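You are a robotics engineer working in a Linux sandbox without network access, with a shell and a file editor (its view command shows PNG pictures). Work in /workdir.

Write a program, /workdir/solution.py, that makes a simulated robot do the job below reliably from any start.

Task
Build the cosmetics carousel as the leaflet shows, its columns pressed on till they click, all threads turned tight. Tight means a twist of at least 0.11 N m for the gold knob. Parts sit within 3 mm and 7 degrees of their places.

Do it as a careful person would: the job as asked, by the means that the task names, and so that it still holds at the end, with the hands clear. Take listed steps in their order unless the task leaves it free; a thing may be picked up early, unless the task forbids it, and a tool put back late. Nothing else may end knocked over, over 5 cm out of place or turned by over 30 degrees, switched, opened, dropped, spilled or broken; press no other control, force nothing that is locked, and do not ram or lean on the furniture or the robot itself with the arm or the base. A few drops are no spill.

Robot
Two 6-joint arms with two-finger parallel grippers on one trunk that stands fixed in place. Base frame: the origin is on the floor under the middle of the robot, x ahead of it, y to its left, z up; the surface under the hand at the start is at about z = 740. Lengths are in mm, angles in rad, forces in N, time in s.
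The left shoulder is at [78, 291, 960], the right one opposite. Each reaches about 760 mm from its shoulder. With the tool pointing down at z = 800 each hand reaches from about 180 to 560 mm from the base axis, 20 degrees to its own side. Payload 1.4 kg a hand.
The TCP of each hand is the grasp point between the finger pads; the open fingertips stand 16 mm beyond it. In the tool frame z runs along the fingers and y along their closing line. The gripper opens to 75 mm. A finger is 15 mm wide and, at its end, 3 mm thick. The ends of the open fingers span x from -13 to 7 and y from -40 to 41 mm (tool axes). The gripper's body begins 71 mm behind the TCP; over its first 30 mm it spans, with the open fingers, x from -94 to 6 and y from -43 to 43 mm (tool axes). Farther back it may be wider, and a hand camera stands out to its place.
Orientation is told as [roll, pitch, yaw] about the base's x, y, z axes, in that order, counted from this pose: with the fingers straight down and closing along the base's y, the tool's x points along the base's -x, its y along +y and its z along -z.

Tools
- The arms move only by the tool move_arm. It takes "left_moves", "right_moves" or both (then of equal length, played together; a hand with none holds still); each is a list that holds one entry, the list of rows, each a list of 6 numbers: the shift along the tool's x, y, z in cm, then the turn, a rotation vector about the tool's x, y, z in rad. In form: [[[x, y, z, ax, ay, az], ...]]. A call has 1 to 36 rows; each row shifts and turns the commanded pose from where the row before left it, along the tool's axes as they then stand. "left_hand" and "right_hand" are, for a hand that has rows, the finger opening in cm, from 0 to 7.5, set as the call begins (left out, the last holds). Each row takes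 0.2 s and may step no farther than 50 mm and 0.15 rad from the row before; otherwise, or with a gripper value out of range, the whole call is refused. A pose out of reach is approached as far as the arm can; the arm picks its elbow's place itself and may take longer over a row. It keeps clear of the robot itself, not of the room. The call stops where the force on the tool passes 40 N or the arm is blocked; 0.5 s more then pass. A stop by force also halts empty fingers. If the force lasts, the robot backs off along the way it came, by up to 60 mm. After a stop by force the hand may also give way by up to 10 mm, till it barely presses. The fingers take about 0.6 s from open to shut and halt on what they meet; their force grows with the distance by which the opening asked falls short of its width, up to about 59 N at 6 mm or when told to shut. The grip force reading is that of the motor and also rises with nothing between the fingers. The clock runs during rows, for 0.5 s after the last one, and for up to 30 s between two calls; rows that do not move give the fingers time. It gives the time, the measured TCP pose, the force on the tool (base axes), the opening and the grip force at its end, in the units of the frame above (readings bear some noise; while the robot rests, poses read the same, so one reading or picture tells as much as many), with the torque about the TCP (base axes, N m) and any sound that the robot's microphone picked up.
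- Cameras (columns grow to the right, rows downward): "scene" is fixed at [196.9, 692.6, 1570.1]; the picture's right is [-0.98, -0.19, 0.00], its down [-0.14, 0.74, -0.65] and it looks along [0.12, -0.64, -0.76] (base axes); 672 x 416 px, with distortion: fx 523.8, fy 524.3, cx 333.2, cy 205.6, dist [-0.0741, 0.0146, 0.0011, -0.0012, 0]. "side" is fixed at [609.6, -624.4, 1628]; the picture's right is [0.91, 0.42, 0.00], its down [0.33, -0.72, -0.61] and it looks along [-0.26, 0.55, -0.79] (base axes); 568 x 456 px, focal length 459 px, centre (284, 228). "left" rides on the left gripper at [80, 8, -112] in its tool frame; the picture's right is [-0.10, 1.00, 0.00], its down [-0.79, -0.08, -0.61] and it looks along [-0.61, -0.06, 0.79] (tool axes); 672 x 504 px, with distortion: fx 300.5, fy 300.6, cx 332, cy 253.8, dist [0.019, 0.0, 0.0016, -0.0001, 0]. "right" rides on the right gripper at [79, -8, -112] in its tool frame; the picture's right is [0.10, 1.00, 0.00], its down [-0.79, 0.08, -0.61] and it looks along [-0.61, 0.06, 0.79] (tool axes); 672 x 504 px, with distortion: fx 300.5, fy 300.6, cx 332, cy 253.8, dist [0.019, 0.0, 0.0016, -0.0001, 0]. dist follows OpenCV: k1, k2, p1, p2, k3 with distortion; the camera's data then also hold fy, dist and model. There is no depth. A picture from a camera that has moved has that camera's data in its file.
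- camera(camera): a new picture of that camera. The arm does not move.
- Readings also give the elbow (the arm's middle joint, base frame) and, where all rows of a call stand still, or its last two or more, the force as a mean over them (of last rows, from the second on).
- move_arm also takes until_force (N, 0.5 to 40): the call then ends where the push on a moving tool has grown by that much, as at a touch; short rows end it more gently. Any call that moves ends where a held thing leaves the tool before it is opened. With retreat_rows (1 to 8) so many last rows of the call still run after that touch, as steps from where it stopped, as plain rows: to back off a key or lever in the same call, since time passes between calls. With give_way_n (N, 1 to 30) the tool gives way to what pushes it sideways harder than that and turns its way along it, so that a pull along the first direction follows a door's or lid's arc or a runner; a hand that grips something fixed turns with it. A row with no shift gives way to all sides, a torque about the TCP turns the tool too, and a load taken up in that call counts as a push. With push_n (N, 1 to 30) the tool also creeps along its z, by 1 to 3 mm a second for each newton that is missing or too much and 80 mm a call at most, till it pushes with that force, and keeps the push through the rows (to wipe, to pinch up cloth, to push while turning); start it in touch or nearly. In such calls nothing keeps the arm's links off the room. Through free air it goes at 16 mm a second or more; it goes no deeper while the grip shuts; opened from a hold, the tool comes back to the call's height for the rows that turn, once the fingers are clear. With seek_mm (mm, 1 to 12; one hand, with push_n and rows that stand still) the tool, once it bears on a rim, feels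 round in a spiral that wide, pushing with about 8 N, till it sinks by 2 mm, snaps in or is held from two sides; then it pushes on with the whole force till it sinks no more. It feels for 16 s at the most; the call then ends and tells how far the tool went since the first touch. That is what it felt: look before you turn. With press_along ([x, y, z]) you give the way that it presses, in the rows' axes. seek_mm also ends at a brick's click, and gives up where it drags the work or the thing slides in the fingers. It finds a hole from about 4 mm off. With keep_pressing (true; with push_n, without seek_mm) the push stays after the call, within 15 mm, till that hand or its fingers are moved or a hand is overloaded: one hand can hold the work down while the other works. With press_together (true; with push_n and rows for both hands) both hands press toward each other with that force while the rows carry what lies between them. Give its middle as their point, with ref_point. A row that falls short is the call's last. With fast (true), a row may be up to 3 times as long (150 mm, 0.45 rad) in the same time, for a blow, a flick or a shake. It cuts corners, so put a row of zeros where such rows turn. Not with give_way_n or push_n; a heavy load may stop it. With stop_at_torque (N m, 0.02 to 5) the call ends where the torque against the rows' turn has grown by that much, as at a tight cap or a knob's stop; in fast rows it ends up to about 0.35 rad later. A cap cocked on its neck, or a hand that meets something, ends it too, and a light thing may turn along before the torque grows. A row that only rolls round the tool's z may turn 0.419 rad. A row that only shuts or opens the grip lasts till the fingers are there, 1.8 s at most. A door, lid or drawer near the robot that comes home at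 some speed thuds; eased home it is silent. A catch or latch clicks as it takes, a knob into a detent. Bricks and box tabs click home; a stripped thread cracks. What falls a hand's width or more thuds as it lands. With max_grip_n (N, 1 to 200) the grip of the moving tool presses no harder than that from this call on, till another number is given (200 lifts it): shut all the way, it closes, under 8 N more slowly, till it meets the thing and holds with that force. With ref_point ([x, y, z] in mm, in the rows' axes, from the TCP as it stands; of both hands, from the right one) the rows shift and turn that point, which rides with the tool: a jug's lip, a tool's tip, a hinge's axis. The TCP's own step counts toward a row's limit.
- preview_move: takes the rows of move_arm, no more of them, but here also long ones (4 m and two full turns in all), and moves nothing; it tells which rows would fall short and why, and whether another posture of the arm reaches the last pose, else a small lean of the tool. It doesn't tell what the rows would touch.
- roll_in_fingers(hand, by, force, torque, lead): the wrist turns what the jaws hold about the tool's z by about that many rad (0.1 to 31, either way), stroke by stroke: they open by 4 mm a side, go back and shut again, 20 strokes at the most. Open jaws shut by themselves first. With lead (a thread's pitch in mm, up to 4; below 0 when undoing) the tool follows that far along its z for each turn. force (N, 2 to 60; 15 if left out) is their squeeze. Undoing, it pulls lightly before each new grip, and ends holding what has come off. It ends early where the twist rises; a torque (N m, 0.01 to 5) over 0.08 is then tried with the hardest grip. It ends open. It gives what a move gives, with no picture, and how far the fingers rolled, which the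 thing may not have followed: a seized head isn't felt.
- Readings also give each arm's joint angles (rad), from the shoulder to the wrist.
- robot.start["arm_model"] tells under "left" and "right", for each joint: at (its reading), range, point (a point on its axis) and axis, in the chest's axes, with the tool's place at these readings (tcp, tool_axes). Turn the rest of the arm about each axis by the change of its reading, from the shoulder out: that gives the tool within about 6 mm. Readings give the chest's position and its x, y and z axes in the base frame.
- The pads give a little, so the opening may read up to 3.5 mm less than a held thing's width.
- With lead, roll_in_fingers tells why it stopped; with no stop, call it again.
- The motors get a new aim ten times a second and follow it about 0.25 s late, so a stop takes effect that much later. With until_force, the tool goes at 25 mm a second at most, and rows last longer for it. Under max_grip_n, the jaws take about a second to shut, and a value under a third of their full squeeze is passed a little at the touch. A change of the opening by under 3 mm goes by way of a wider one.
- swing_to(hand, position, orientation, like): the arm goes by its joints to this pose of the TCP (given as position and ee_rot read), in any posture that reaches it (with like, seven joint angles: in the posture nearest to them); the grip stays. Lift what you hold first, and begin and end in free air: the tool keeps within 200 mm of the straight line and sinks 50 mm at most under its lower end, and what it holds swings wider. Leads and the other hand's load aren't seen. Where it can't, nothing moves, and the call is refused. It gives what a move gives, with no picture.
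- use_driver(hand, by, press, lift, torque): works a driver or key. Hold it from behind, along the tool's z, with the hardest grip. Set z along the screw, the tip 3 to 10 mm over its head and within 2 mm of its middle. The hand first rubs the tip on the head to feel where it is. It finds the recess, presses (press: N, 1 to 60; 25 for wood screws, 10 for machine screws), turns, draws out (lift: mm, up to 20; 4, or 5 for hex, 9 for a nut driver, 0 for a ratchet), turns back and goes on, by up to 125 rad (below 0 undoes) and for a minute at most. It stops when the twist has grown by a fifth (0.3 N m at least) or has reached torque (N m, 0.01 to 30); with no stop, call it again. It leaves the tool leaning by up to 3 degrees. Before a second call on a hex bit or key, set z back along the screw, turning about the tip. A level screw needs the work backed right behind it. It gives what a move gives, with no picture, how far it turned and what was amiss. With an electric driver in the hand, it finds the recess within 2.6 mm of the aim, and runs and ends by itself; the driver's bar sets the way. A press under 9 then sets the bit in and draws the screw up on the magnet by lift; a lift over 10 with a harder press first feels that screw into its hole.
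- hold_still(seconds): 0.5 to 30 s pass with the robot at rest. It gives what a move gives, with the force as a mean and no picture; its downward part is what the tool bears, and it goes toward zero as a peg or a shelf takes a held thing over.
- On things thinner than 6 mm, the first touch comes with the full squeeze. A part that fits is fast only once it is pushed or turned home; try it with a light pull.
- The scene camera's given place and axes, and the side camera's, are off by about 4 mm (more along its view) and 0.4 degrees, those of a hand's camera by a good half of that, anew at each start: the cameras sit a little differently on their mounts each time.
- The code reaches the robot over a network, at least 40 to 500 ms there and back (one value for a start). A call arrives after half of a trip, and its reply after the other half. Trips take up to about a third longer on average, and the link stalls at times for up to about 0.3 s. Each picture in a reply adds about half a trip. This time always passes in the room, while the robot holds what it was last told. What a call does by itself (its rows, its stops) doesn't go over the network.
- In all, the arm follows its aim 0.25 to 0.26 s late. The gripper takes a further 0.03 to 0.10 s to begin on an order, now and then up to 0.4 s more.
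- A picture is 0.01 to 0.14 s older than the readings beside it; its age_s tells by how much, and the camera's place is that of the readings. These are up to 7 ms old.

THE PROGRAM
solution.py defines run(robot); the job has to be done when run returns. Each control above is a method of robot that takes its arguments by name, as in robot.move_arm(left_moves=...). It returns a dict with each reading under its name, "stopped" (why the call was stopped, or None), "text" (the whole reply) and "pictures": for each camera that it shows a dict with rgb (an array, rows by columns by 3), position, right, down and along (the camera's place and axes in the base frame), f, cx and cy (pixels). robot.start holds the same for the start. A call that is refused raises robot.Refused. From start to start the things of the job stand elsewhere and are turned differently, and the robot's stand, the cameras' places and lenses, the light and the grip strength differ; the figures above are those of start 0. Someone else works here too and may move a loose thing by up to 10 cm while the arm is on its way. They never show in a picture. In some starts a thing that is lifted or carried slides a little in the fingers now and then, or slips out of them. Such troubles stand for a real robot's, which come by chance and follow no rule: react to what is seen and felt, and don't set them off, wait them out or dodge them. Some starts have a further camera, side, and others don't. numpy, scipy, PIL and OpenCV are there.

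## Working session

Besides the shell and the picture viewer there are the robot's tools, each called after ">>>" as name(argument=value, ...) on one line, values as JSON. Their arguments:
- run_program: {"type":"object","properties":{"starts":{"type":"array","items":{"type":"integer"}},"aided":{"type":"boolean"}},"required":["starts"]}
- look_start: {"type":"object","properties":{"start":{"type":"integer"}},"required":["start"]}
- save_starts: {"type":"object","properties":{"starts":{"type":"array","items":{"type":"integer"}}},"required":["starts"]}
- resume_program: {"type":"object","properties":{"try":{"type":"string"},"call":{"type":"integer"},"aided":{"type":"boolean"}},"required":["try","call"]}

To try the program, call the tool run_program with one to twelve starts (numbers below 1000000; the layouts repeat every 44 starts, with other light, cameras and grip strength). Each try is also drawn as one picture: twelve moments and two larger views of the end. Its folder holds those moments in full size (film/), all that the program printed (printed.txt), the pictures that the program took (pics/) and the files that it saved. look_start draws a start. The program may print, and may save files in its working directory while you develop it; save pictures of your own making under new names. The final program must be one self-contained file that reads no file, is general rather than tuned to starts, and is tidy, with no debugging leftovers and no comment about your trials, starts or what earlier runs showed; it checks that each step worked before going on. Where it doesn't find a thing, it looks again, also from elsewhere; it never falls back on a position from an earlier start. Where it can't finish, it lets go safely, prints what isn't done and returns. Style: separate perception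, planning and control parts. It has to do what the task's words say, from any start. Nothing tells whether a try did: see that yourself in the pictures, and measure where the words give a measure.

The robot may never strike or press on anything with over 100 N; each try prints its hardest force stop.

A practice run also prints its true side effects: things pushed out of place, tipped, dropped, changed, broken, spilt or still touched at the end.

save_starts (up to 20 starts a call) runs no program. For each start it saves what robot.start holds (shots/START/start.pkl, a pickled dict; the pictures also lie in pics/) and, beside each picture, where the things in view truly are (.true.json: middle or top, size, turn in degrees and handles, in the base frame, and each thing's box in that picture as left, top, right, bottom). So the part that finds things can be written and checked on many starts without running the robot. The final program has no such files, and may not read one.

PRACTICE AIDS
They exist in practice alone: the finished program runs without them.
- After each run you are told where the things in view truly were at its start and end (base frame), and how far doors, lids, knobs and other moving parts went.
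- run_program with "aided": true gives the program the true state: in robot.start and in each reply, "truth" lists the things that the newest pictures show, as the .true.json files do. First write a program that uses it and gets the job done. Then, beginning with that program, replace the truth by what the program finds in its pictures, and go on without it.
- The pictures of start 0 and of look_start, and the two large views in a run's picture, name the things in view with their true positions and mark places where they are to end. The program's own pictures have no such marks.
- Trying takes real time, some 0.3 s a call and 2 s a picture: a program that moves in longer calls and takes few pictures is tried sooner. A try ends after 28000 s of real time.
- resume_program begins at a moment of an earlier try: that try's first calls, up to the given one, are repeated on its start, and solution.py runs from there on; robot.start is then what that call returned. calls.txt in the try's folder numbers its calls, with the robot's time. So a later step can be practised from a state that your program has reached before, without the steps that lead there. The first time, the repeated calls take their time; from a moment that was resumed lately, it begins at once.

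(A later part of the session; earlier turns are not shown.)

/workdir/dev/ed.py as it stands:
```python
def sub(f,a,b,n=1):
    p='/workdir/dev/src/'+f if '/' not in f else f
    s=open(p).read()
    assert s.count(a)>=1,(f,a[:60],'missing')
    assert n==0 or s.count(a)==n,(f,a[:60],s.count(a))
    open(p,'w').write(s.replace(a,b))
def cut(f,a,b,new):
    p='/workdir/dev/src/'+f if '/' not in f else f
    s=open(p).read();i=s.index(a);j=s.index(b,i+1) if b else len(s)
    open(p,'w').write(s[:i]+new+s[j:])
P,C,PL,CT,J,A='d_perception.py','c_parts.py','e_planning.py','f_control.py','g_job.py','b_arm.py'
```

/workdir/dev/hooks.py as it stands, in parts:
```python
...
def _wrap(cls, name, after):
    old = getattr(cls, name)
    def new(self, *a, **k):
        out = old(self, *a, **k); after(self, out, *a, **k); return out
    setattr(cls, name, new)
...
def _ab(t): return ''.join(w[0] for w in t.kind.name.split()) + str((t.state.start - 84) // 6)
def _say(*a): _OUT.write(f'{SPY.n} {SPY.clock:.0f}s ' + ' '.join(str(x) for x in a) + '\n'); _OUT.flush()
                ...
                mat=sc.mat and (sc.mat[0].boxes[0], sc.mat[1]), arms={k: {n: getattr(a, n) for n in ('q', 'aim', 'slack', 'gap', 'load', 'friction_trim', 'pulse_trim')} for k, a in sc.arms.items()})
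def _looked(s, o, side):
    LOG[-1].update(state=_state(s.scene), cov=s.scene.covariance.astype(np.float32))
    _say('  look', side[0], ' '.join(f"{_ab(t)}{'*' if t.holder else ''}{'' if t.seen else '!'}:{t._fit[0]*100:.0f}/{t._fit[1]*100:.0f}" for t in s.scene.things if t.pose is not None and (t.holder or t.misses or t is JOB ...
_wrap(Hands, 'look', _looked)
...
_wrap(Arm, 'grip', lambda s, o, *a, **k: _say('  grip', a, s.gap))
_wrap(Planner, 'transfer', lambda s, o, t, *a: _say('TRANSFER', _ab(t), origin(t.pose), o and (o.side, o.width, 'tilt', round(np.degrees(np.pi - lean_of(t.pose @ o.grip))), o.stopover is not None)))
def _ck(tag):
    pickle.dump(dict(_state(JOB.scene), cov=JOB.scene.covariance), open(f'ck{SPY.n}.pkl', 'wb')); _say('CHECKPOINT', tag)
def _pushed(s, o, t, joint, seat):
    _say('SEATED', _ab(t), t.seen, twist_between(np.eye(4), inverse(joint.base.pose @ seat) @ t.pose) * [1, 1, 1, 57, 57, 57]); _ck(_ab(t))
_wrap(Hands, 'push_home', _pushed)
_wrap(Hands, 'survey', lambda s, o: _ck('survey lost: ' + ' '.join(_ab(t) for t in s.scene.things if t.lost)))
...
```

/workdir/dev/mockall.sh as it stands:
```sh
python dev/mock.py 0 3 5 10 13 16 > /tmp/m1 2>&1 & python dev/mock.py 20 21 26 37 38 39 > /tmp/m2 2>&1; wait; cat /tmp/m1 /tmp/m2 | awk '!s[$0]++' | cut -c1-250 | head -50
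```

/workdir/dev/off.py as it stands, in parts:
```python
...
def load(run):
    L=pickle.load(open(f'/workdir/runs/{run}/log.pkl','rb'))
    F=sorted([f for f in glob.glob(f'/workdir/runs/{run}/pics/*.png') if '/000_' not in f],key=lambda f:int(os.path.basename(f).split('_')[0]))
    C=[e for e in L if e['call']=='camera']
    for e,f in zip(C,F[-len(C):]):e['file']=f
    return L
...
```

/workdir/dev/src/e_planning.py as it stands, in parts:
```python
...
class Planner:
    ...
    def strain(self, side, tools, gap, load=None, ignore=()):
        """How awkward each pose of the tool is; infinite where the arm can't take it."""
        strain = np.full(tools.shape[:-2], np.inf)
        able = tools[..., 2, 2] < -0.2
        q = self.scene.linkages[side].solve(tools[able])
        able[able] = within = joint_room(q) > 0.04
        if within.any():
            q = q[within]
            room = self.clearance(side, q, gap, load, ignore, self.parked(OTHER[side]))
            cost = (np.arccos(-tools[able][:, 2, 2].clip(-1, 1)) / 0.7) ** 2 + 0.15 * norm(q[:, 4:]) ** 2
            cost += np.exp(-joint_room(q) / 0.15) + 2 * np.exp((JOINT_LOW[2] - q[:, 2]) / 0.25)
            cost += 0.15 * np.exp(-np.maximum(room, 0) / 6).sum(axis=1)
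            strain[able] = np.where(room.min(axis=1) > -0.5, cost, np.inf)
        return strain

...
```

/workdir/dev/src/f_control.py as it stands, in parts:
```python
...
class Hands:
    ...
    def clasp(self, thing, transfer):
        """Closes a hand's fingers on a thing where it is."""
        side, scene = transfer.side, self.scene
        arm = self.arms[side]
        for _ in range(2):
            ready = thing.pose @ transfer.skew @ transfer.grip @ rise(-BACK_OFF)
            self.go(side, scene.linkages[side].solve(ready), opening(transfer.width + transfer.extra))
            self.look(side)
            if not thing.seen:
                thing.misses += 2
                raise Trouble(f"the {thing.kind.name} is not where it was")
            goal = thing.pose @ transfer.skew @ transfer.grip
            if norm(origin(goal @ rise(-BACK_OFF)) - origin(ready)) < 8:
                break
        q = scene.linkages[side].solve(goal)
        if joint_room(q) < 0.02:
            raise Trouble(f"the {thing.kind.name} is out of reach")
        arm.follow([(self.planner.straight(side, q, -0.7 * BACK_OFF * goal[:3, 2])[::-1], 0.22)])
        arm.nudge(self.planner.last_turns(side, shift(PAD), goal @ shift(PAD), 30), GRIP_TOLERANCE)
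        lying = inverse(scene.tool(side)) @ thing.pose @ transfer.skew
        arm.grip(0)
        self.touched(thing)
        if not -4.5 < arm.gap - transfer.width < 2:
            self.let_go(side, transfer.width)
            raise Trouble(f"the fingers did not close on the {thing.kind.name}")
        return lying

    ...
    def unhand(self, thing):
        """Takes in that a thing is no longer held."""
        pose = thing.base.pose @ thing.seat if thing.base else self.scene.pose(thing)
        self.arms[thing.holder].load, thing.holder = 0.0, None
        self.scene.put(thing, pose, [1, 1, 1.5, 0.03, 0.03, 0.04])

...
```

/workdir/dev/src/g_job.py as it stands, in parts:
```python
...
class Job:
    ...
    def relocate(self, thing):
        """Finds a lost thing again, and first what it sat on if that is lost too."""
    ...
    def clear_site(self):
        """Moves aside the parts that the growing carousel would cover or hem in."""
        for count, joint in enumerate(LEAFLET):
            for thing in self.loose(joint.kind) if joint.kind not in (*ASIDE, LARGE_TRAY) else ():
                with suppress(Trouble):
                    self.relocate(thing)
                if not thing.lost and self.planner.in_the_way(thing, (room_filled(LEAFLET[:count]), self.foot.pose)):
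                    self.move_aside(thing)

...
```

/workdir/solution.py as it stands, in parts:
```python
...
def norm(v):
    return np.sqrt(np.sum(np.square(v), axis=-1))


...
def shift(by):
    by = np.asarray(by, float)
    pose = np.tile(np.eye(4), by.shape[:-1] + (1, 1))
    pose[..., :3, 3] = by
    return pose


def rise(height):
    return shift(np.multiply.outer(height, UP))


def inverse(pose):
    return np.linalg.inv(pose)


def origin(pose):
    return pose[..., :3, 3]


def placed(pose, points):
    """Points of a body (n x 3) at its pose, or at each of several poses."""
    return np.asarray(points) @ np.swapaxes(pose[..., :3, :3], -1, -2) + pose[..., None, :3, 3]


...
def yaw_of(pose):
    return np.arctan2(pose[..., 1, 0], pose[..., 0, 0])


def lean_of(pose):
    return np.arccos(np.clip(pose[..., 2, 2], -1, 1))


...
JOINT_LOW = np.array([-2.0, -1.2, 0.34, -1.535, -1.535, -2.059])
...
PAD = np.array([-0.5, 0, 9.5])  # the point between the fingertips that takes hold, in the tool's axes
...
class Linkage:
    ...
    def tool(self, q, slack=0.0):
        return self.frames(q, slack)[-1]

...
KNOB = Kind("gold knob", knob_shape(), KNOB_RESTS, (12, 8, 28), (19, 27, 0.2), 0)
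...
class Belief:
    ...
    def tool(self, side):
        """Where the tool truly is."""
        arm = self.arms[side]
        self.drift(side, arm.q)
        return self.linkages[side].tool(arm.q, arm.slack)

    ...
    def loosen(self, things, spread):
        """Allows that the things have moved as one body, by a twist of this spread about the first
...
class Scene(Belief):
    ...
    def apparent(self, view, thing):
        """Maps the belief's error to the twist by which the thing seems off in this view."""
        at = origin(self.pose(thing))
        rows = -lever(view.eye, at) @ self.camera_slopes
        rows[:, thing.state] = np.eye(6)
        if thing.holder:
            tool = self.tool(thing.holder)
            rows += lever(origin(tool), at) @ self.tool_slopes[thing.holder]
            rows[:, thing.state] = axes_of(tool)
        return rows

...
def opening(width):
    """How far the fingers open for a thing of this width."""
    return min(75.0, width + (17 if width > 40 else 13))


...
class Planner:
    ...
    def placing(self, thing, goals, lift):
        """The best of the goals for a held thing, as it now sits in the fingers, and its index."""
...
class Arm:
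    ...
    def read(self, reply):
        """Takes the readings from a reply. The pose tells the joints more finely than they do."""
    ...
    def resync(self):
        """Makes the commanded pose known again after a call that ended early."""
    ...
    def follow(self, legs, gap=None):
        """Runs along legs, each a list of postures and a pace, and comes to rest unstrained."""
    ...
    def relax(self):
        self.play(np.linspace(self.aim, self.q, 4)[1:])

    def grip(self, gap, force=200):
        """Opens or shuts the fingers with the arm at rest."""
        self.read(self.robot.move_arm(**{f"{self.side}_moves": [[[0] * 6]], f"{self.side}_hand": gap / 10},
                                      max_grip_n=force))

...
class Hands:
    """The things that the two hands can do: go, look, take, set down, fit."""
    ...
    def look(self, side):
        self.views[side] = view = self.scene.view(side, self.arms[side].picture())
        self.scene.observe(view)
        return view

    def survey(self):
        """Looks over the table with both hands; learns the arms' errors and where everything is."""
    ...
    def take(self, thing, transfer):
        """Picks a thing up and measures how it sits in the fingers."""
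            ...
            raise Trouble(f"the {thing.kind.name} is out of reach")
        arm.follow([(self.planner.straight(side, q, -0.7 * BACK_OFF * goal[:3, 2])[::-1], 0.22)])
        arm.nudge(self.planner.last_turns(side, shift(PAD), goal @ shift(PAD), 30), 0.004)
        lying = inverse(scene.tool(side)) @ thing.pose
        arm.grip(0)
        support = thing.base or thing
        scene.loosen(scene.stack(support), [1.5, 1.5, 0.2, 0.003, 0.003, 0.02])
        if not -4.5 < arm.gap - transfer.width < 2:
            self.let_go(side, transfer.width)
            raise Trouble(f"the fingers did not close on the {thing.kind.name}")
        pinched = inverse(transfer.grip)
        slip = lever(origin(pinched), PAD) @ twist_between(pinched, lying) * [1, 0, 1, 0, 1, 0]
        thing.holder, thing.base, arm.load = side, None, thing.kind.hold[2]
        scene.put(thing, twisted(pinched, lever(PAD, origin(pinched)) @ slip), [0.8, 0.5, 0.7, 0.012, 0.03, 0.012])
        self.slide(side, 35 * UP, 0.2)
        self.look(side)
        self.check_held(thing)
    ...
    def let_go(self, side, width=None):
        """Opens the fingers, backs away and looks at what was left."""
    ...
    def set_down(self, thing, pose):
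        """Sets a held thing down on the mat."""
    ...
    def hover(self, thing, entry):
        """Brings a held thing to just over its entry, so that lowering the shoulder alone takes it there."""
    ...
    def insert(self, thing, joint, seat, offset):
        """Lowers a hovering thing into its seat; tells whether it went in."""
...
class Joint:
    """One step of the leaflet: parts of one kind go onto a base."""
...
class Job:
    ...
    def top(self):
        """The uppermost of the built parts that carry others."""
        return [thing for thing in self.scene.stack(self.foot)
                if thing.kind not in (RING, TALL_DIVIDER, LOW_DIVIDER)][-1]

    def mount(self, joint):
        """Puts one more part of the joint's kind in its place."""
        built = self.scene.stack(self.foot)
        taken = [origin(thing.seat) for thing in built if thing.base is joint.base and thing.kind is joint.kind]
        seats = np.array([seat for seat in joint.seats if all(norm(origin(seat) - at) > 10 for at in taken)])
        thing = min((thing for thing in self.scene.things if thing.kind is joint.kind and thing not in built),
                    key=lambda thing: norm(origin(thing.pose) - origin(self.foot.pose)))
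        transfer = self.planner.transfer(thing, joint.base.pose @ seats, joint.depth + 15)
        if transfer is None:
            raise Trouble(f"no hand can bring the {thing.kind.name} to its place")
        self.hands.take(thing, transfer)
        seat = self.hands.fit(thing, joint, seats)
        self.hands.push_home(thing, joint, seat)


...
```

```bash
cd /workdir; python - <<'EOF'
exec(open('/workdir/dev/ed.py').read())
sub(CT,'thing.pose @ transfer.skew @ transfer.grip','transfer.tool(thing.pose)',0)
sub(CT,'opening(transfer.width + transfer.extra)','opening(transfer.span)')
sub(CT,'@ thing.pose @ transfer.skew','@ goal @ inverse(transfer.grip)')
sub(CT,'self.let_go(side, transfer.width)','self.let_go(side, transfer.span)')
sub(PL,'2 * np.exp((JOINT_LOW[2] - q[:, 2]) / 0.25)','6 * np.exp((JOINT_LOW[2] - q[:, 2]) / 0.22)')
sub(J,'''            if thing.holder:
                return thing
            self.relocate(thing)
''','''            self.relocate(thing)
''')
sub(J,'''            transfer = self.planner.transfer(thing, joint''','''            if thing.holder:
                return thing
            transfer = self.planner.transfer(thing, joint''')
H='/workdir/dev/hooks.py'
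sub(H,'or t is JOB.top()','or t is BASE_[0]')
sub(H,'def _looked','BASE_ = [None]\n_wrap(Job, "next_joint", lambda s, o: BASE_.__setitem__(0, o and o.base))\ndef _looked')
cut(H,"_wrap(Planner, 'transfer'",'def _ck','''_clasp = Hands.clasp
def _cl(s, t, o):
    _say('TRANSFER', _ab(t), origin(t.pose).round(), o.side[0], o.width, 'tilt', round(np.degrees(np.pi - lean_of(t.pose @ o.grip))), f'skew{o.skew}' * bool(o.skew), 'via' * (o.stopover is not None)); return _clasp(s, t, o)
Hands.clasp = _cl
_wrap(Trouble, '__init__', lambda s, o, *a: _say('TROUBLE', *a))
_wrap(Scene, 'search', lambda s, o, ts, v: len(ts) == 1 and _say('SEARCH', _ab(ts[0]), None if ts[0].lost else (origin(ts[0].pose).round(), round(lean_of(ts[0].pose), 1))))
''')
sub(H,"_say('SEATED', _ab(t), t.seen, twist","_say('OK', twist")
sub(H,"def _pushed(s, o, t, joint, seat)","def _pushed(s, o, side, t)");sub(H,'joint.base.pose @ seat) @ t.pose','t.base.pose @ t.seat) @ t.pose');sub(H,"'push_home', _pushed","'check_seat', _pushed")
EOF
sh dev/mockall.sh | grep -v "^   place" | cut -c1-200 | head -24
cat > dev/e7.py <<'EOF'
def _run(robot):
    job = Job(robot); h = job.hands; sc = job.scene; pl = job.planner
    h.survey()
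    plate, knob = sc.things[3], sc.things[-1]; BASE_[0] = plate
    joint = Joint(KNOB, rise([19]), 12, 1.0, 0, plate)
    variant = int(robot.start['left_position'][0] * 10) % 2
    tr = pl.transfer(knob, plate.pose @ joint.seats, 30); side = tr.side; arm = h.arms[side]
    h.take(knob, tr)
    if tr.stopover is not None:
        h.set_down(knob, [tr.stopover]); tr = pl.transfer(knob, plate.pose @ joint.seats, 30); side = tr.side; arm = h.arms[side]; h.take(knob, tr)
    seat = joint.seats[0]
    pose, _ = pl.placing(knob, plate.pose @ joint.seats, 20)
    h.hover(knob, pose @ rise(12))
    h.insert(knob, replace(joint, depth=4), rise(27.), np.zeros(2))
    def tell(tag):
        sc.loosen([knob], [.5, .5, 1.5, .02, .02, .01]); sc.loosen([plate], [1.5, 1.5, .1, .003, .003, .08]); h.look(side)
        rel = inverse(plate.pose) @ sc.pose(knob)
        _say('SCREW', tag, knob.seen, plate.seen, origin(rel) - [0, 0, 19], 'lean', round(lean_of(rel) * 57), 'yaw', round(yaw_of(plate.pose) * 57))
    tell('in')
    def stroke(arc, push, pace=0.7):
        arm.load = -push; arm.follow([(arc, pace)]); _say('TOR', round(arm.torque[2] * 100), arm.force.round(), ((arc[-1] - arm.q) * 1e3).round()); arm.load = 0; arm.relax()
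    def ideal():
        t = sc.tool(side); z = np.clip((inverse(plate.pose) @ sc.pose(knob))[2, 3], 19, 31)
        return shift(placed(plate.pose, [[0, 0, z + 19]])[0] - placed(t, [PAD])[0]) @ t
    if variant:
        h.unhand(knob)
        for i in range(8):
            r = robot.roll_in_fingers(hand=side, by=6.28, lead=1.0, force=15); arm.read(r); _say('ROLL', r['text'][:200] if i == 0 else ''); tell(f'turn {i + 1}')
            if r['stopped']: break
        arm.aim = arm.q; arm.resync()
    else:
        total = 0
        arc = pl.arc(side, sc.tool(side), knob); i = norm(arc - arm.q).argmin(); stroke(arc[i::-1], 2); tell('back')
        for i in range(14):
            stroke(arc, 3); total += (len(arc) - 1) / 10
            if knob.holder: h.unhand(knob)
            arm.grip(38); arm.resync(); tell(f'turned {total:.1f}')
            t = shift(placed(ideal(), [PAD])[0] - placed(sc.linkages[side].tool(arc[len(arc) // 2]), [PAD])[0]) @ sc.linkages[side].tool(arc[len(arc) // 2])
            arc = pl.arc(side, t, knob); arm.follow([(arc[::-1], 0.95)]); arm.grip(0, 12)
    for g in (5, 10, 20, 40, 200):
        arm.grip(38); arm.resync(); arc = pl.arc(side, ideal(), knob); i = norm(arc - arm.q).argmin(); a = max(0, i - 5)
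        arm.follow([(arc[a:i + 1][::-1], 0.5)]); arm.grip(0, g); stroke(arc[a:a + 6], min(g, 18), 0.2); arm.grip(38); tell(f'grip {g}')
EOF
cat dev/src/*.py dev/hooks.py dev/e7.py > solution.py; python - <<'EOF'
import pickle
for s in (0,1,2,3,4,6,7,14,33):
    st=pickle.load(open(f'/workdir/shots/{s}/start.pkl','rb'));print(s,int(st['left_position'][0]*10)%2,end='; ')
EOF
```

```text
The carousel is built.
0 18 cpu 643 s 243 69 grR8 ltL8 tdL0 tdL0 tdR8 tdL15 lcR12 mtR7 ldR15 ldR7 ldR7 ldR7 scR22 stL15 scL23 bpR23
3 33 cpu 692 s 264 75 grR1 scR8> scL0> ltL15 tdR0 tdR8 tdL8 tdR0 lcR0 mtR7 ldR15 ldR7 ldR0 ldR0 scR7 stL14 scR15 bpR15
5 21 cpu 696 s 260 73 grR23 ltL15 tdL8 tdL8 tdL23 tdL23 lcR45> lcR30 mtR30 ldL15 ldR22 ldL22 ldL30 scR37 stL24 scR38 bpR45
10 20 cpu 632 s 242 71 grR1 ltR23 tdR0 tdR0 tdR0 tdR0 lcR30> lcR37 mtR15 ldR15 ldR7 ldR7 ldR7 scR8 stR15 scR15 bpR15
13 17 cpu 639 s 243 71 grR8 scR35> ltL38 tdR0 tdR0 tdR8 tdR15 lcR22 mtR15 ldR15 ldR15 ldR7 ldR7 scR7 stR30 scR15 bpR23
16 24 cpu 647 s 247 71 grR0 ltL30 tdR0 tdR0 tdR7 tdR7 lcR8 mtR15 ldR15 ldR7 ldR7 ldR7 scR15 stR23 scR32> scL37 bpR15
   pick l [ 642. -316.  748.] ...................
   pick r [ 642. -316.  748.] ...............[C52][C52][C52][O54]
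Trying again: the small tray is nowhere to be seen.
Not done: the small tray could not be put in its place.
20 95 cpu 939 s 358 123 lcR32> grR29 ltR38 tdR0 tdR8 tdR0 tdR0 lcR30 mtR15 ldR15 ldR15 ldR7 ldR0 scR22
   pick l [ 290. -175.  752.] [O10][O9][O9][O29][O29][O29][B26]+++b+[O32][O31][O31][O31][O31][O30][O30]
   pick r [ 290. -175.  752.] ...b++++++++[O32][O31][O31]....
Trying again: no hand can bring the low divider to its place.
Not done: the low divider could not be put in its place.
21 12 cpu 483 s 183 53 grR15 ltL23 tdL15 tdR15 tdL15 tdR23 lcR37 mtR30 ldR15 ldR15 ldL22
26 19 cpu 679 s 254 74 grR37 scL45> ltL23 tdL15 tdL15 tdL30 tdL38 lcL53 mtR30 ldL23 ldL30 ldL38 ldR15 scR53 stL30 scL38 bpR45
37 23 cpu 749 s 277 76 grR15 ltL23 tdL15 tdR15 tdR30 tdL30 lcL23 mtR23 ldR15 ldL23 ldR30 ldR30 scL53> scR44> scL38 stL30 scR30 bpR30
38 19 cpu 733 s 267 73 grR30 ltL37 tdL30 tdR30 tdL45 tdR45 lcL37 mtR45 ldL30 ldR37 ldL45 ldR45 scR45 stL45 scR45> scR23 @scR45 bpR45
39 21 cpu 684 s 260 77 grR22 scR46> ltL38 tdR8 tdR8 tdR23 tdR23 lcR15 mtR23 ldR15 ldR15 ldR30 ldR30 scR15 stR45 scR49> scR38 bpR30
0 0; 1 1; 2 1; 3 1; 4 0; 6 1; 7 0; 14 0; 33 0; 
```

>>> run_program(starts=[0,1,3,4,6,14], aided=true)

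```text
start 0: the program ran to its end; ended at 569 s after 217 calls; force stops 0; side effects: none; picture: runs/014_start0/film.png
truly, at the start (base frame, mm): carousel foot middle [373.0, -19.0, 766.0], turned -88.0 degrees; glide ring middle [326.0, -228.0, 752.0], turned 176.0 degrees; large round tray middle [435.0, 228.0, 764.0], turned -88.0 degrees; medium round tray middle [498.0, -298.0, 764.0], turned 8.0 degrees; small round tray middle [214.0, 256.0, 764.0], turned -154.0 degrees; brush plate middle [319.0, -360.0, 763.0], turned -78.0 degrees; tall divider middle [238.0, 143.0, 781.0], turned 2.0 degrees; tall divider middle [239.0, 109.0, 781.0], turned 2.0 degrees; tall divider middle [240.0, 75.0, 781.0], turned 2.0 degrees; tall divider middle [241.0, 41.0, 781.0], turned 2.0 degrees; low divider middle [244.0, -67.0, 769.0], turned 2.0 degrees; low divider middle [245.0, -101.0, 769.0], turned 2.0 degrees; low divider middle [246.0, -135.0, 769.0], turned 2.0 degrees; low divider middle [247.0, -169.0, 769.0], turned 2.0 degrees; long bamboo column middle [508.0, -127.0, 787.0], turned -1.0 degrees; short bamboo column middle [339.0, -132.0, 772.0], turned -34.0 degrees
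truly, at the end (base frame, mm): carousel foot middle [373.0, -19.0, 766.0], turned -88.0 degrees; glide ring middle [326.0, -228.0, 752.0], turned 176.0 degrees; large round tray middle [435.0, 228.0, 764.0], turned -88.0 degrees; medium round tray middle [497.0, -298.0, 764.0], turned 8.0 degrees; small round tray middle [214.0, 256.0, 764.0], turned -154.0 degrees; brush plate middle [321.0, -356.0, 763.0], turned -84.0 degrees; tall divider middle [238.0, 143.0, 781.0], turned 2.0 degrees; tall divider middle [239.0, 109.0, 781.0], turned 2.0 degrees; tall divider middle [240.0, 75.0, 781.0], turned 2.0 degrees; tall divider middle [241.0, 41.0, 781.0], turned 2.0 degrees; low divider middle [244.0, -67.0, 769.0], turned 2.0 degrees; low divider middle [245.0, -101.0, 769.0], turned 2.0 degrees; low divider middle [246.0, -135.0, 769.0], turned 2.0 degrees; low divider middle [247.0, -169.0, 769.0], turned 2.0 degrees; long bamboo column middle [508.0, -127.0, 787.0], turned -1.0 degrees; short bamboo column middle [339.0, -132.0, 772.0], turned -34.0 degrees
real 1274 cpu 39 sim 569

start 1: the program ran to its end; ended at 221 s after 57 calls; force stops 0; side effects: none; picture: runs/014_start1/film.png
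truly, at the start (base frame, mm): carousel foot middle [415.0, 4.0, 766.0], turned -89.0 degrees; glide ring middle [383.0, -152.0, 752.0], turned -89.0 degrees; large round tray middle [526.0, 291.0, 764.0], turned -90.0 degrees; medium round tray middle [492.0, -296.0, 764.0], turned -102.0 degrees; small round tray middle [305.0, 325.0, 764.0], turned 59.0 degrees; brush plate middle [279.0, -283.0, 763.0], turned -33.0 degrees; tall divider middle [282.0, 168.0, 781.0], turned 1.0 degrees; tall divider middle [283.0, 134.0, 781.0], turned 1.0 degrees; tall divider middle [283.0, 100.0, 781.0], turned 1.0 degrees; tall divider middle [284.0, 66.0, 781.0], turned 1.0 degrees; low divider middle [286.0, -42.0, 769.0], turned 1.0 degrees; low divider middle [287.0, -76.0, 769.0], turned 1.0 degrees; low divider middle [287.0, -110.0, 769.0], turned 1.0 degrees; low divider middle [288.0, -144.0, 769.0], turned 1.0 degrees; long bamboo column middle [569.0, -50.0, 787.0], turned 174.0 degrees; short bamboo column middle [502.0, -103.0, 772.0], turned -67.0 degrees
truly, at the end (base frame, mm): carousel foot middle [415.0, 4.0, 766.0], turned -89.0 degrees; glide ring middle [383.0, -152.0, 752.0], turned -89.0 degrees; large round tray middle [526.0, 291.0, 764.0], turned -90.0 degrees; medium round tray middle [492.0, -296.0, 764.0], turned -102.0 degrees; small round tray middle [305.0, 325.0, 764.0], turned 59.0 degrees; brush plate middle [301.0, -250.0, 763.0], turned -106.0 degrees; tall divider middle [282.0, 168.0, 781.0], turned 1.0 degrees; tall divider middle [283.0, 134.0, 781.0], turned 1.0 degrees; tall divider middle [283.0, 100.0, 781.0], turned 1.0 degrees; tall divider middle [284.0, 66.0, 781.0], turned 1.0 degrees; low divider middle [286.0,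 -42.0, 769.0], turned 1.0 degrees; low divider middle [287.0, -76.0, 769.0], turned 1.0 degrees; low divider middle [287.0, -110.0, 769.0], turned 1.0 degrees; low divider middle [288.0, -144.0, 769.0], turned 1.0 degrees; long bamboo column middle [569.0, -50.0, 787.0], turned 174.0 degrees; short bamboo column middle [502.0, -102.0, 772.0], turned -67.0 degrees
Traceback (most recent call last):
  File "solution.py", line 2198, in run
    try: _run(SPY)
         ~~~~^^^^^
  File "solution.py", line 2241, in _run
    arm.grip(38); arm.resync(); arc = pl.arc(side, ideal(), knob); i = norm(arc - arm.q).argmin(); a = max(0, i - 5)
                                                                       ~~~~~~~~~~~~~~~~~~~~~~~~^^
ValueError: attempt to get argmin of an empty sequence
real 460 cpu 31 sim 221

start 3: the program ran to its end; ended at 302 s after 93 calls; force stops 0; side effects: none; picture: runs/014_start3/film.png
truly, at the start (base frame, mm): carousel foot middle [365.0, -80.0, 766.0], turned -90.0 degrees; glide ring middle [318.0, -239.0, 752.0], turned 75.0 degrees; large round tray middle [427.0, 195.0, 764.0], turned 97.0 degrees; medium round tray middle [483.0, -348.0, 764.0], turned 72.0 degrees; small round tray middle [252.0, 284.0, 764.0], turned 5.0 degrees; brush plate middle [235.0, -407.0, 763.0], turned -133.0 degrees; tall divider middle [235.0, 86.0, 781.0], turned 0.0 degrees; tall divider middle [235.0, 52.0, 781.0], turned 0.0 degrees; tall divider middle [235.0, 18.0, 781.0], turned 0.0 degrees; tall divider middle [235.0, -16.0, 781.0], turned 0.0 degrees; low divider middle [235.0, -124.0, 769.0], turned 0.0 degrees; low divider middle [235.0, -158.0, 769.0], turned 0.0 degrees; low divider middle [235.0, -192.0,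 769.0], turned 0.0 degrees; low divider middle [235.0, -226.0, 769.0], turned 0.0 degrees; long bamboo column middle [189.0, 145.0, 787.0], turned 0.0 degrees; short bamboo column middle [464.0, -64.0, 772.0], turned 150.0 degrees
truly, at the end (base frame, mm): carousel foot middle [365.0, -80.0, 766.0], turned -90.0 degrees; glide ring middle [318.0, -239.0, 752.0], turned 75.0 degrees; large round tray middle [427.0, 195.0, 764.0], turned 97.0 degrees; medium round tray middle [483.0, -348.0, 764.0], turned 72.0 degrees; small round tray middle [252.0, 284.0, 764.0], turned 5.0 degrees; brush plate middle [235.0, -440.0, 764.0], turned 44.0 degrees; tall divider middle [235.0, 86.0, 781.0], turned 0.0 degrees; tall divider middle [235.0, 52.0, 781.0], turned 0.0 degrees; tall divider middle [235.0, 18.0, 781.0], turned 0.0 degrees; tall divider middle [235.0, -16.0, 781.0], turned 0.0 degrees; low divider middle [235.0, -124.0, 769.0], turned 0.0 degrees; low divider middle [235.0, -158.0, 769.0], turned 0.0 degrees; low divider middle [235.0, -192.0, 769.0], turned 0.0 degrees; low divider middle [235.0, -226.0, 769.0], turned 0.0 degrees; long bamboo column middle [189.0, 145.0, 787.0], turned 0.0 degrees; short bamboo column middle [464.0, -64.0, 772.0], turned 150.0 degrees
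real 643 cpu 35 sim 302

start 4: the program ran to its end; ended at 585 s after 217 calls; force stops 0; side effects: none; picture: runs/014_start4/film.png
truly, at the start (base frame, mm): carousel foot middle [473.0, -184.0, 766.0], turned -88.0 degrees; glide ring middle [449.0, -367.0, 752.0], turned -6.0 degrees; large round tray middle [533.0, 63.0, 764.0], turned -88.0 degrees; medium round tray middle [582.0, -504.0, 764.0], turned -94.0 degrees; small round tray middle [354.0, 86.0, 764.0], turned -88.0 degrees; brush plate middle [383.0, -500.0, 763.0], turned -138.0 degrees; tall divider middle [336.0, -24.0, 781.0], turned 2.0 degrees; tall divider middle [338.0, -58.0, 781.0], turned 2.0 degrees; tall divider middle [339.0, -92.0, 781.0], turned 2.0 degrees; tall divider middle [340.0, -126.0, 781.0], turned 2.0 degrees; low divider middle [345.0, -234.0, 769.0], turned 2.0 degrees; low divider middle [346.0, -268.0, 769.0], turned 2.0 degrees; low divider middle [348.0, -302.0, 769.0], turned 2.0 degrees; low divider middle [349.0, -336.0, 769.0], turned 2.0 degrees; long bamboo column middle [512.0, -299.0, 787.0], turned -85.0 degrees; short bamboo column middle [645.0, -128.0, 772.0], turned -50.0 degrees
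truly, at the end (base frame, mm): carousel foot middle [473.0, -184.0, 766.0], turned -88.0 degrees; glide ring middle [449.0, -366.0, 752.0], turned -6.0 degrees; large round tray middle [533.0, 63.0, 764.0], turned -88.0 degrees; medium round tray middle [582.0, -504.0, 764.0], turned -94.0 degrees; small round tray middle [354.0, 86.0, 764.0], turned -88.0 degrees; brush plate middle [389.0, -493.0, 763.0], turned -91.0 degrees; tall divider middle [336.0, -24.0, 781.0], turned 2.0 degrees; tall divider middle [338.0, -58.0, 781.0], turned 2.0 degrees; tall divider middle [339.0, -92.0, 781.0], turned 2.0 degrees; tall divider middle [341.0, -126.0, 781.0], turned 2.0 degrees; low divider middle [345.0, -234.0, 769.0], turned 2.0 degrees; low divider middle [346.0, -268.0, 769.0], turned 2.0 degrees; low divider middle [348.0, -302.0, 769.0], turned 2.0 degrees; low divider middle [349.0, -336.0, 769.0], turned 2.0 degrees; long bamboo column middle [512.0, -299.0, 787.0], turned -85.0 degrees; short bamboo column middle [645.0, -128.0, 772.0], turned -50.0 degrees
real 1399 cpu 40 sim 585

start 6: the program ran to its end; ended at 272 s after 86 calls; force stops 0; side effects: org knob is still touched; picture: runs/014_start6/film.png
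truly, at the start (base frame, mm): carousel foot middle [462.0, -101.0, 766.0], turned -91.0 degrees; glide ring middle [421.0, -240.0, 752.0], turned 13.0 degrees; large round tray middle [553.0, 216.0, 764.0], turned 79.0 degrees; medium round tray middle [563.0, -313.0, 764.0], turned 21.0 degrees; small round tray middle [324.0, 233.0, 764.0], turned 159.0 degrees; brush plate middle [358.0, -418.0, 763.0], turned 170.0 degrees; tall divider middle [333.0, 66.0, 781.0], turned -1.0 degrees; tall divider middle [333.0, 32.0, 781.0], turned -1.0 degrees; tall divider middle [332.0, -2.0, 781.0], turned -1.0 degrees; tall divider middle [332.0, -36.0, 781.0], turned -1.0 degrees; low divider middle [331.0, -144.0, 769.0], turned -1.0 degrees; low divider middle [331.0, -178.0, 769.0], turned -1.0 degrees; low divider middle [331.0, -212.0, 769.0], turned -1.0 degrees; low divider middle [330.0, -246.0, 769.0], turned -1.0 degrees; long bamboo column middle [667.0, 46.0, 779.0], turned -9.0 degrees; short bamboo column middle [625.0, 72.0, 772.0], turned 50.0 degrees
truly, at the end (base frame, mm): carousel foot middle [462.0, -101.0, 766.0], turned -91.0 degrees; glide ring middle [421.0, -240.0, 752.0], turned 13.0 degrees; large round tray middle [553.0, 216.0, 764.0], turned 79.0 degrees; medium round tray middle [563.0, -313.0, 764.0], turned 21.0 degrees; small round tray middle [324.0, 233.0, 764.0], turned 159.0 degrees; brush plate middle [380.0, -441.0, 764.0], turned 141.0 degrees; tall divider middle [333.0, 66.0, 781.0], turned -1.0 degrees; tall divider middle [333.0, 32.0, 781.0], turned -1.0 degrees; tall divider middle [332.0, -2.0, 781.0], turned -1.0 degrees; tall divider middle [332.0, -36.0, 781.0], turned -1.0 degrees; low divider middle [331.0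, -144.0, 769.0], turned -1.0 degrees; low divider middle [331.0, -178.0, 769.0], turned -1.0 degrees; low divider middle [331.0, -212.0, 769.0], turned -1.0 degrees; low divider middle [330.0, -246.0, 769.0], turned -1.0 degrees; long bamboo column middle [667.0, 46.0, 779.0], turned -9.0 degrees; short bamboo column middle [625.0, 72.0, 772.0], turned 50.0 degrees
real 537 cpu 33 sim 272

start 14: the program ran to its end; ended at 222 s after 75 calls; force stops 0; side effects: none; picture: runs/014_start14/film.png
truly, at the start (base frame, mm): carousel foot middle [365.0, -130.0, 766.0], turned -90.0 degrees; glide ring middle [537.0, -320.0, 752.0], turned -135.0 degrees; large round tray middle [443.0, 157.0, 764.0], turned -175.0 degrees; medium round tray middle [486.0, -466.0, 764.0], turned -178.0 degrees; small round tray middle [270.0, 226.0, 764.0], turned 180.0 degrees; brush plate middle [216.0, -399.0, 763.0], turned 36.0 degrees; tall divider middle [235.0, 36.0, 781.0], turned 0.0 degrees; tall divider middle [235.0, 2.0, 781.0], turned 0.0 degrees; tall divider middle [235.0, -32.0, 781.0], turned 0.0 degrees; tall divider middle [235.0, -66.0, 781.0], turned 0.0 degrees; low divider middle [235.0, -174.0, 769.0], turned 0.0 degrees; low divider middle [235.0, -208.0, 769.0], turned 0.0 degrees; low divider middle [235.0, -242.0, 769.0], turned 0.0 degrees; low divider middle [235.0, -276.0, 769.0], turned 0.0 degrees; long bamboo column middle [411.0, 23.0, 787.0], turned -83.0 degrees; short bamboo column middle [564.0, -131.0, 764.0], turned -11.0 degrees
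truly, at the end (base frame, mm): carousel foot middle [365.0, -130.0, 766.0], turned -90.0 degrees; glide ring middle [537.0, -320.0, 752.0], turned -135.0 degrees; large round tray middle [443.0, 157.0, 764.0], turned -175.0 degrees; medium round tray middle [486.0, -466.0, 764.0], turned -178.0 degrees; small round tray middle [270.0, 226.0, 764.0], turned 180.0 degrees; brush plate middle [209.0, -395.0, 763.0], turned 107.0 degrees; tall divider middle [235.0, 36.0, 781.0], turned 0.0 degrees; tall divider middle [235.0, 2.0, 781.0], turned 0.0 degrees; tall divider middle [235.0, -32.0, 781.0], turned 0.0 degrees; tall divider middle [235.0, -66.0, 781.0], turned 0.0 degrees; low divider middle [235.0, -174.0, 769.0], turned 0.0 degrees; low divider middle [235.0, -208.0, 769.0], turned 0.0 degrees; low divider middle [235.0, -242.0, 769.0], turned 0.0 degrees; low divider middle [235.0, -276.0, 769.0], turned 0.0 degrees; long bamboo column middle [411.0, 23.0, 787.0], turned -83.0 degrees; short bamboo column middle [564.0, -131.0, 764.0], turned -11.0 degrees
Traceback (most recent call last):
  File "solution.py", line 2198, in run
    try: _run(SPY)
         ~~~~^^^^^
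  File "solution.py", line 2239, in _run
    arc = pl.arc(side, t, knob); arm.follow([(arc[::-1], 0.95)]); arm.grip(0, 12)
                                 ~~~~~~~~~~^^^^^^^^^^^^^^^^^^^^^
  File "solution.py", line 2153, in new
    out = old(self, *a, **k); after(self, out, *a, **k); return out
  File "solution.py", line 1575, in follow
    self.play([self.q + 0.9 * self.friction(self.q, ways[0]), *aims, aims[-1], path[-1]], gap)
    ~~~~~~~~~^^^^^^^^^^^^^^^^^^^^^^^^^^^^^^^^^^^^^^^^^^^^^^^^^^^^^^^^^^^^^^^^^^^^^^^^^^^^^^^^^
  File "solution.py", line 2153, in new
    out = old(self, *a, **k); after(self, out, *a, **k); return out
  File "solution.py", line 1547, in play
    raise Trouble(f"the {self.side} arm stopped: {reply['stopped'] or 'out of reach'}")
<run_path>.Trouble: the right arm stopped: out of reach
real 544 cpu 32 sim 222
```

```bash
cd /workdir && ls && ls dev dev/src && wc -l dev/src/*.py && ls -d runs/* tries/* 2>/dev/null | tail -20
```

```text
dev
pics
runs
shots
solution.py
start0
dev:
ba.pkl
ba.py
base.py
c_parts_G.txt
cal1.pkl
cal1.py
cal2.pkl
cal2.py
cal3.py
cal4.py
cal5.py
cal6.py
cam.py
crops.py
e1.py
e2.py
e3.py
e4.py
e5.py
e6.py
e7.py
ed.py
fa.py
fitkin.py
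hooks.py
kin.py
kp.py
lay.py
lg.py
m.png
mock.py
mockall.sh
mont.py
off.py
rp.py
sh.py
slab.pkl
slab.py
src
sur
sv.py
t1.py
t10.py
t11.py
t2.py
t3.py
t4.py
t5.py
t6.py
t7.py
t8.py
t9.py
tr.py
vis0.py
why.py
wrap.py

dev/src:
a_geometry.py
b_arm.py
c_parts.py
d_perception.py
e_planning.py
f_control.py
g_job.py
   127 dev/src/a_geometry.py
    96 dev/src/b_arm.py
   262 dev/src/c_parts.py
   603 dev/src/d_perception.py
   370 dev/src/e_planning.py
   492 dev/src/f_control.py
   183 dev/src/g_job.py
  2133 total
runs/011_start21
runs/011_start26
runs/011_start3
runs/011_start37
runs/011_start38
runs/011_start39
runs/011_start5
runs/012_start0
runs/012_start10
runs/012_start3
runs/013_start0
runs/013_start14
runs/013_start33
runs/013_start43
runs/014_start0
runs/014_start1
runs/014_start14
runs/014_start3
runs/014_start4
runs/014_start6
```

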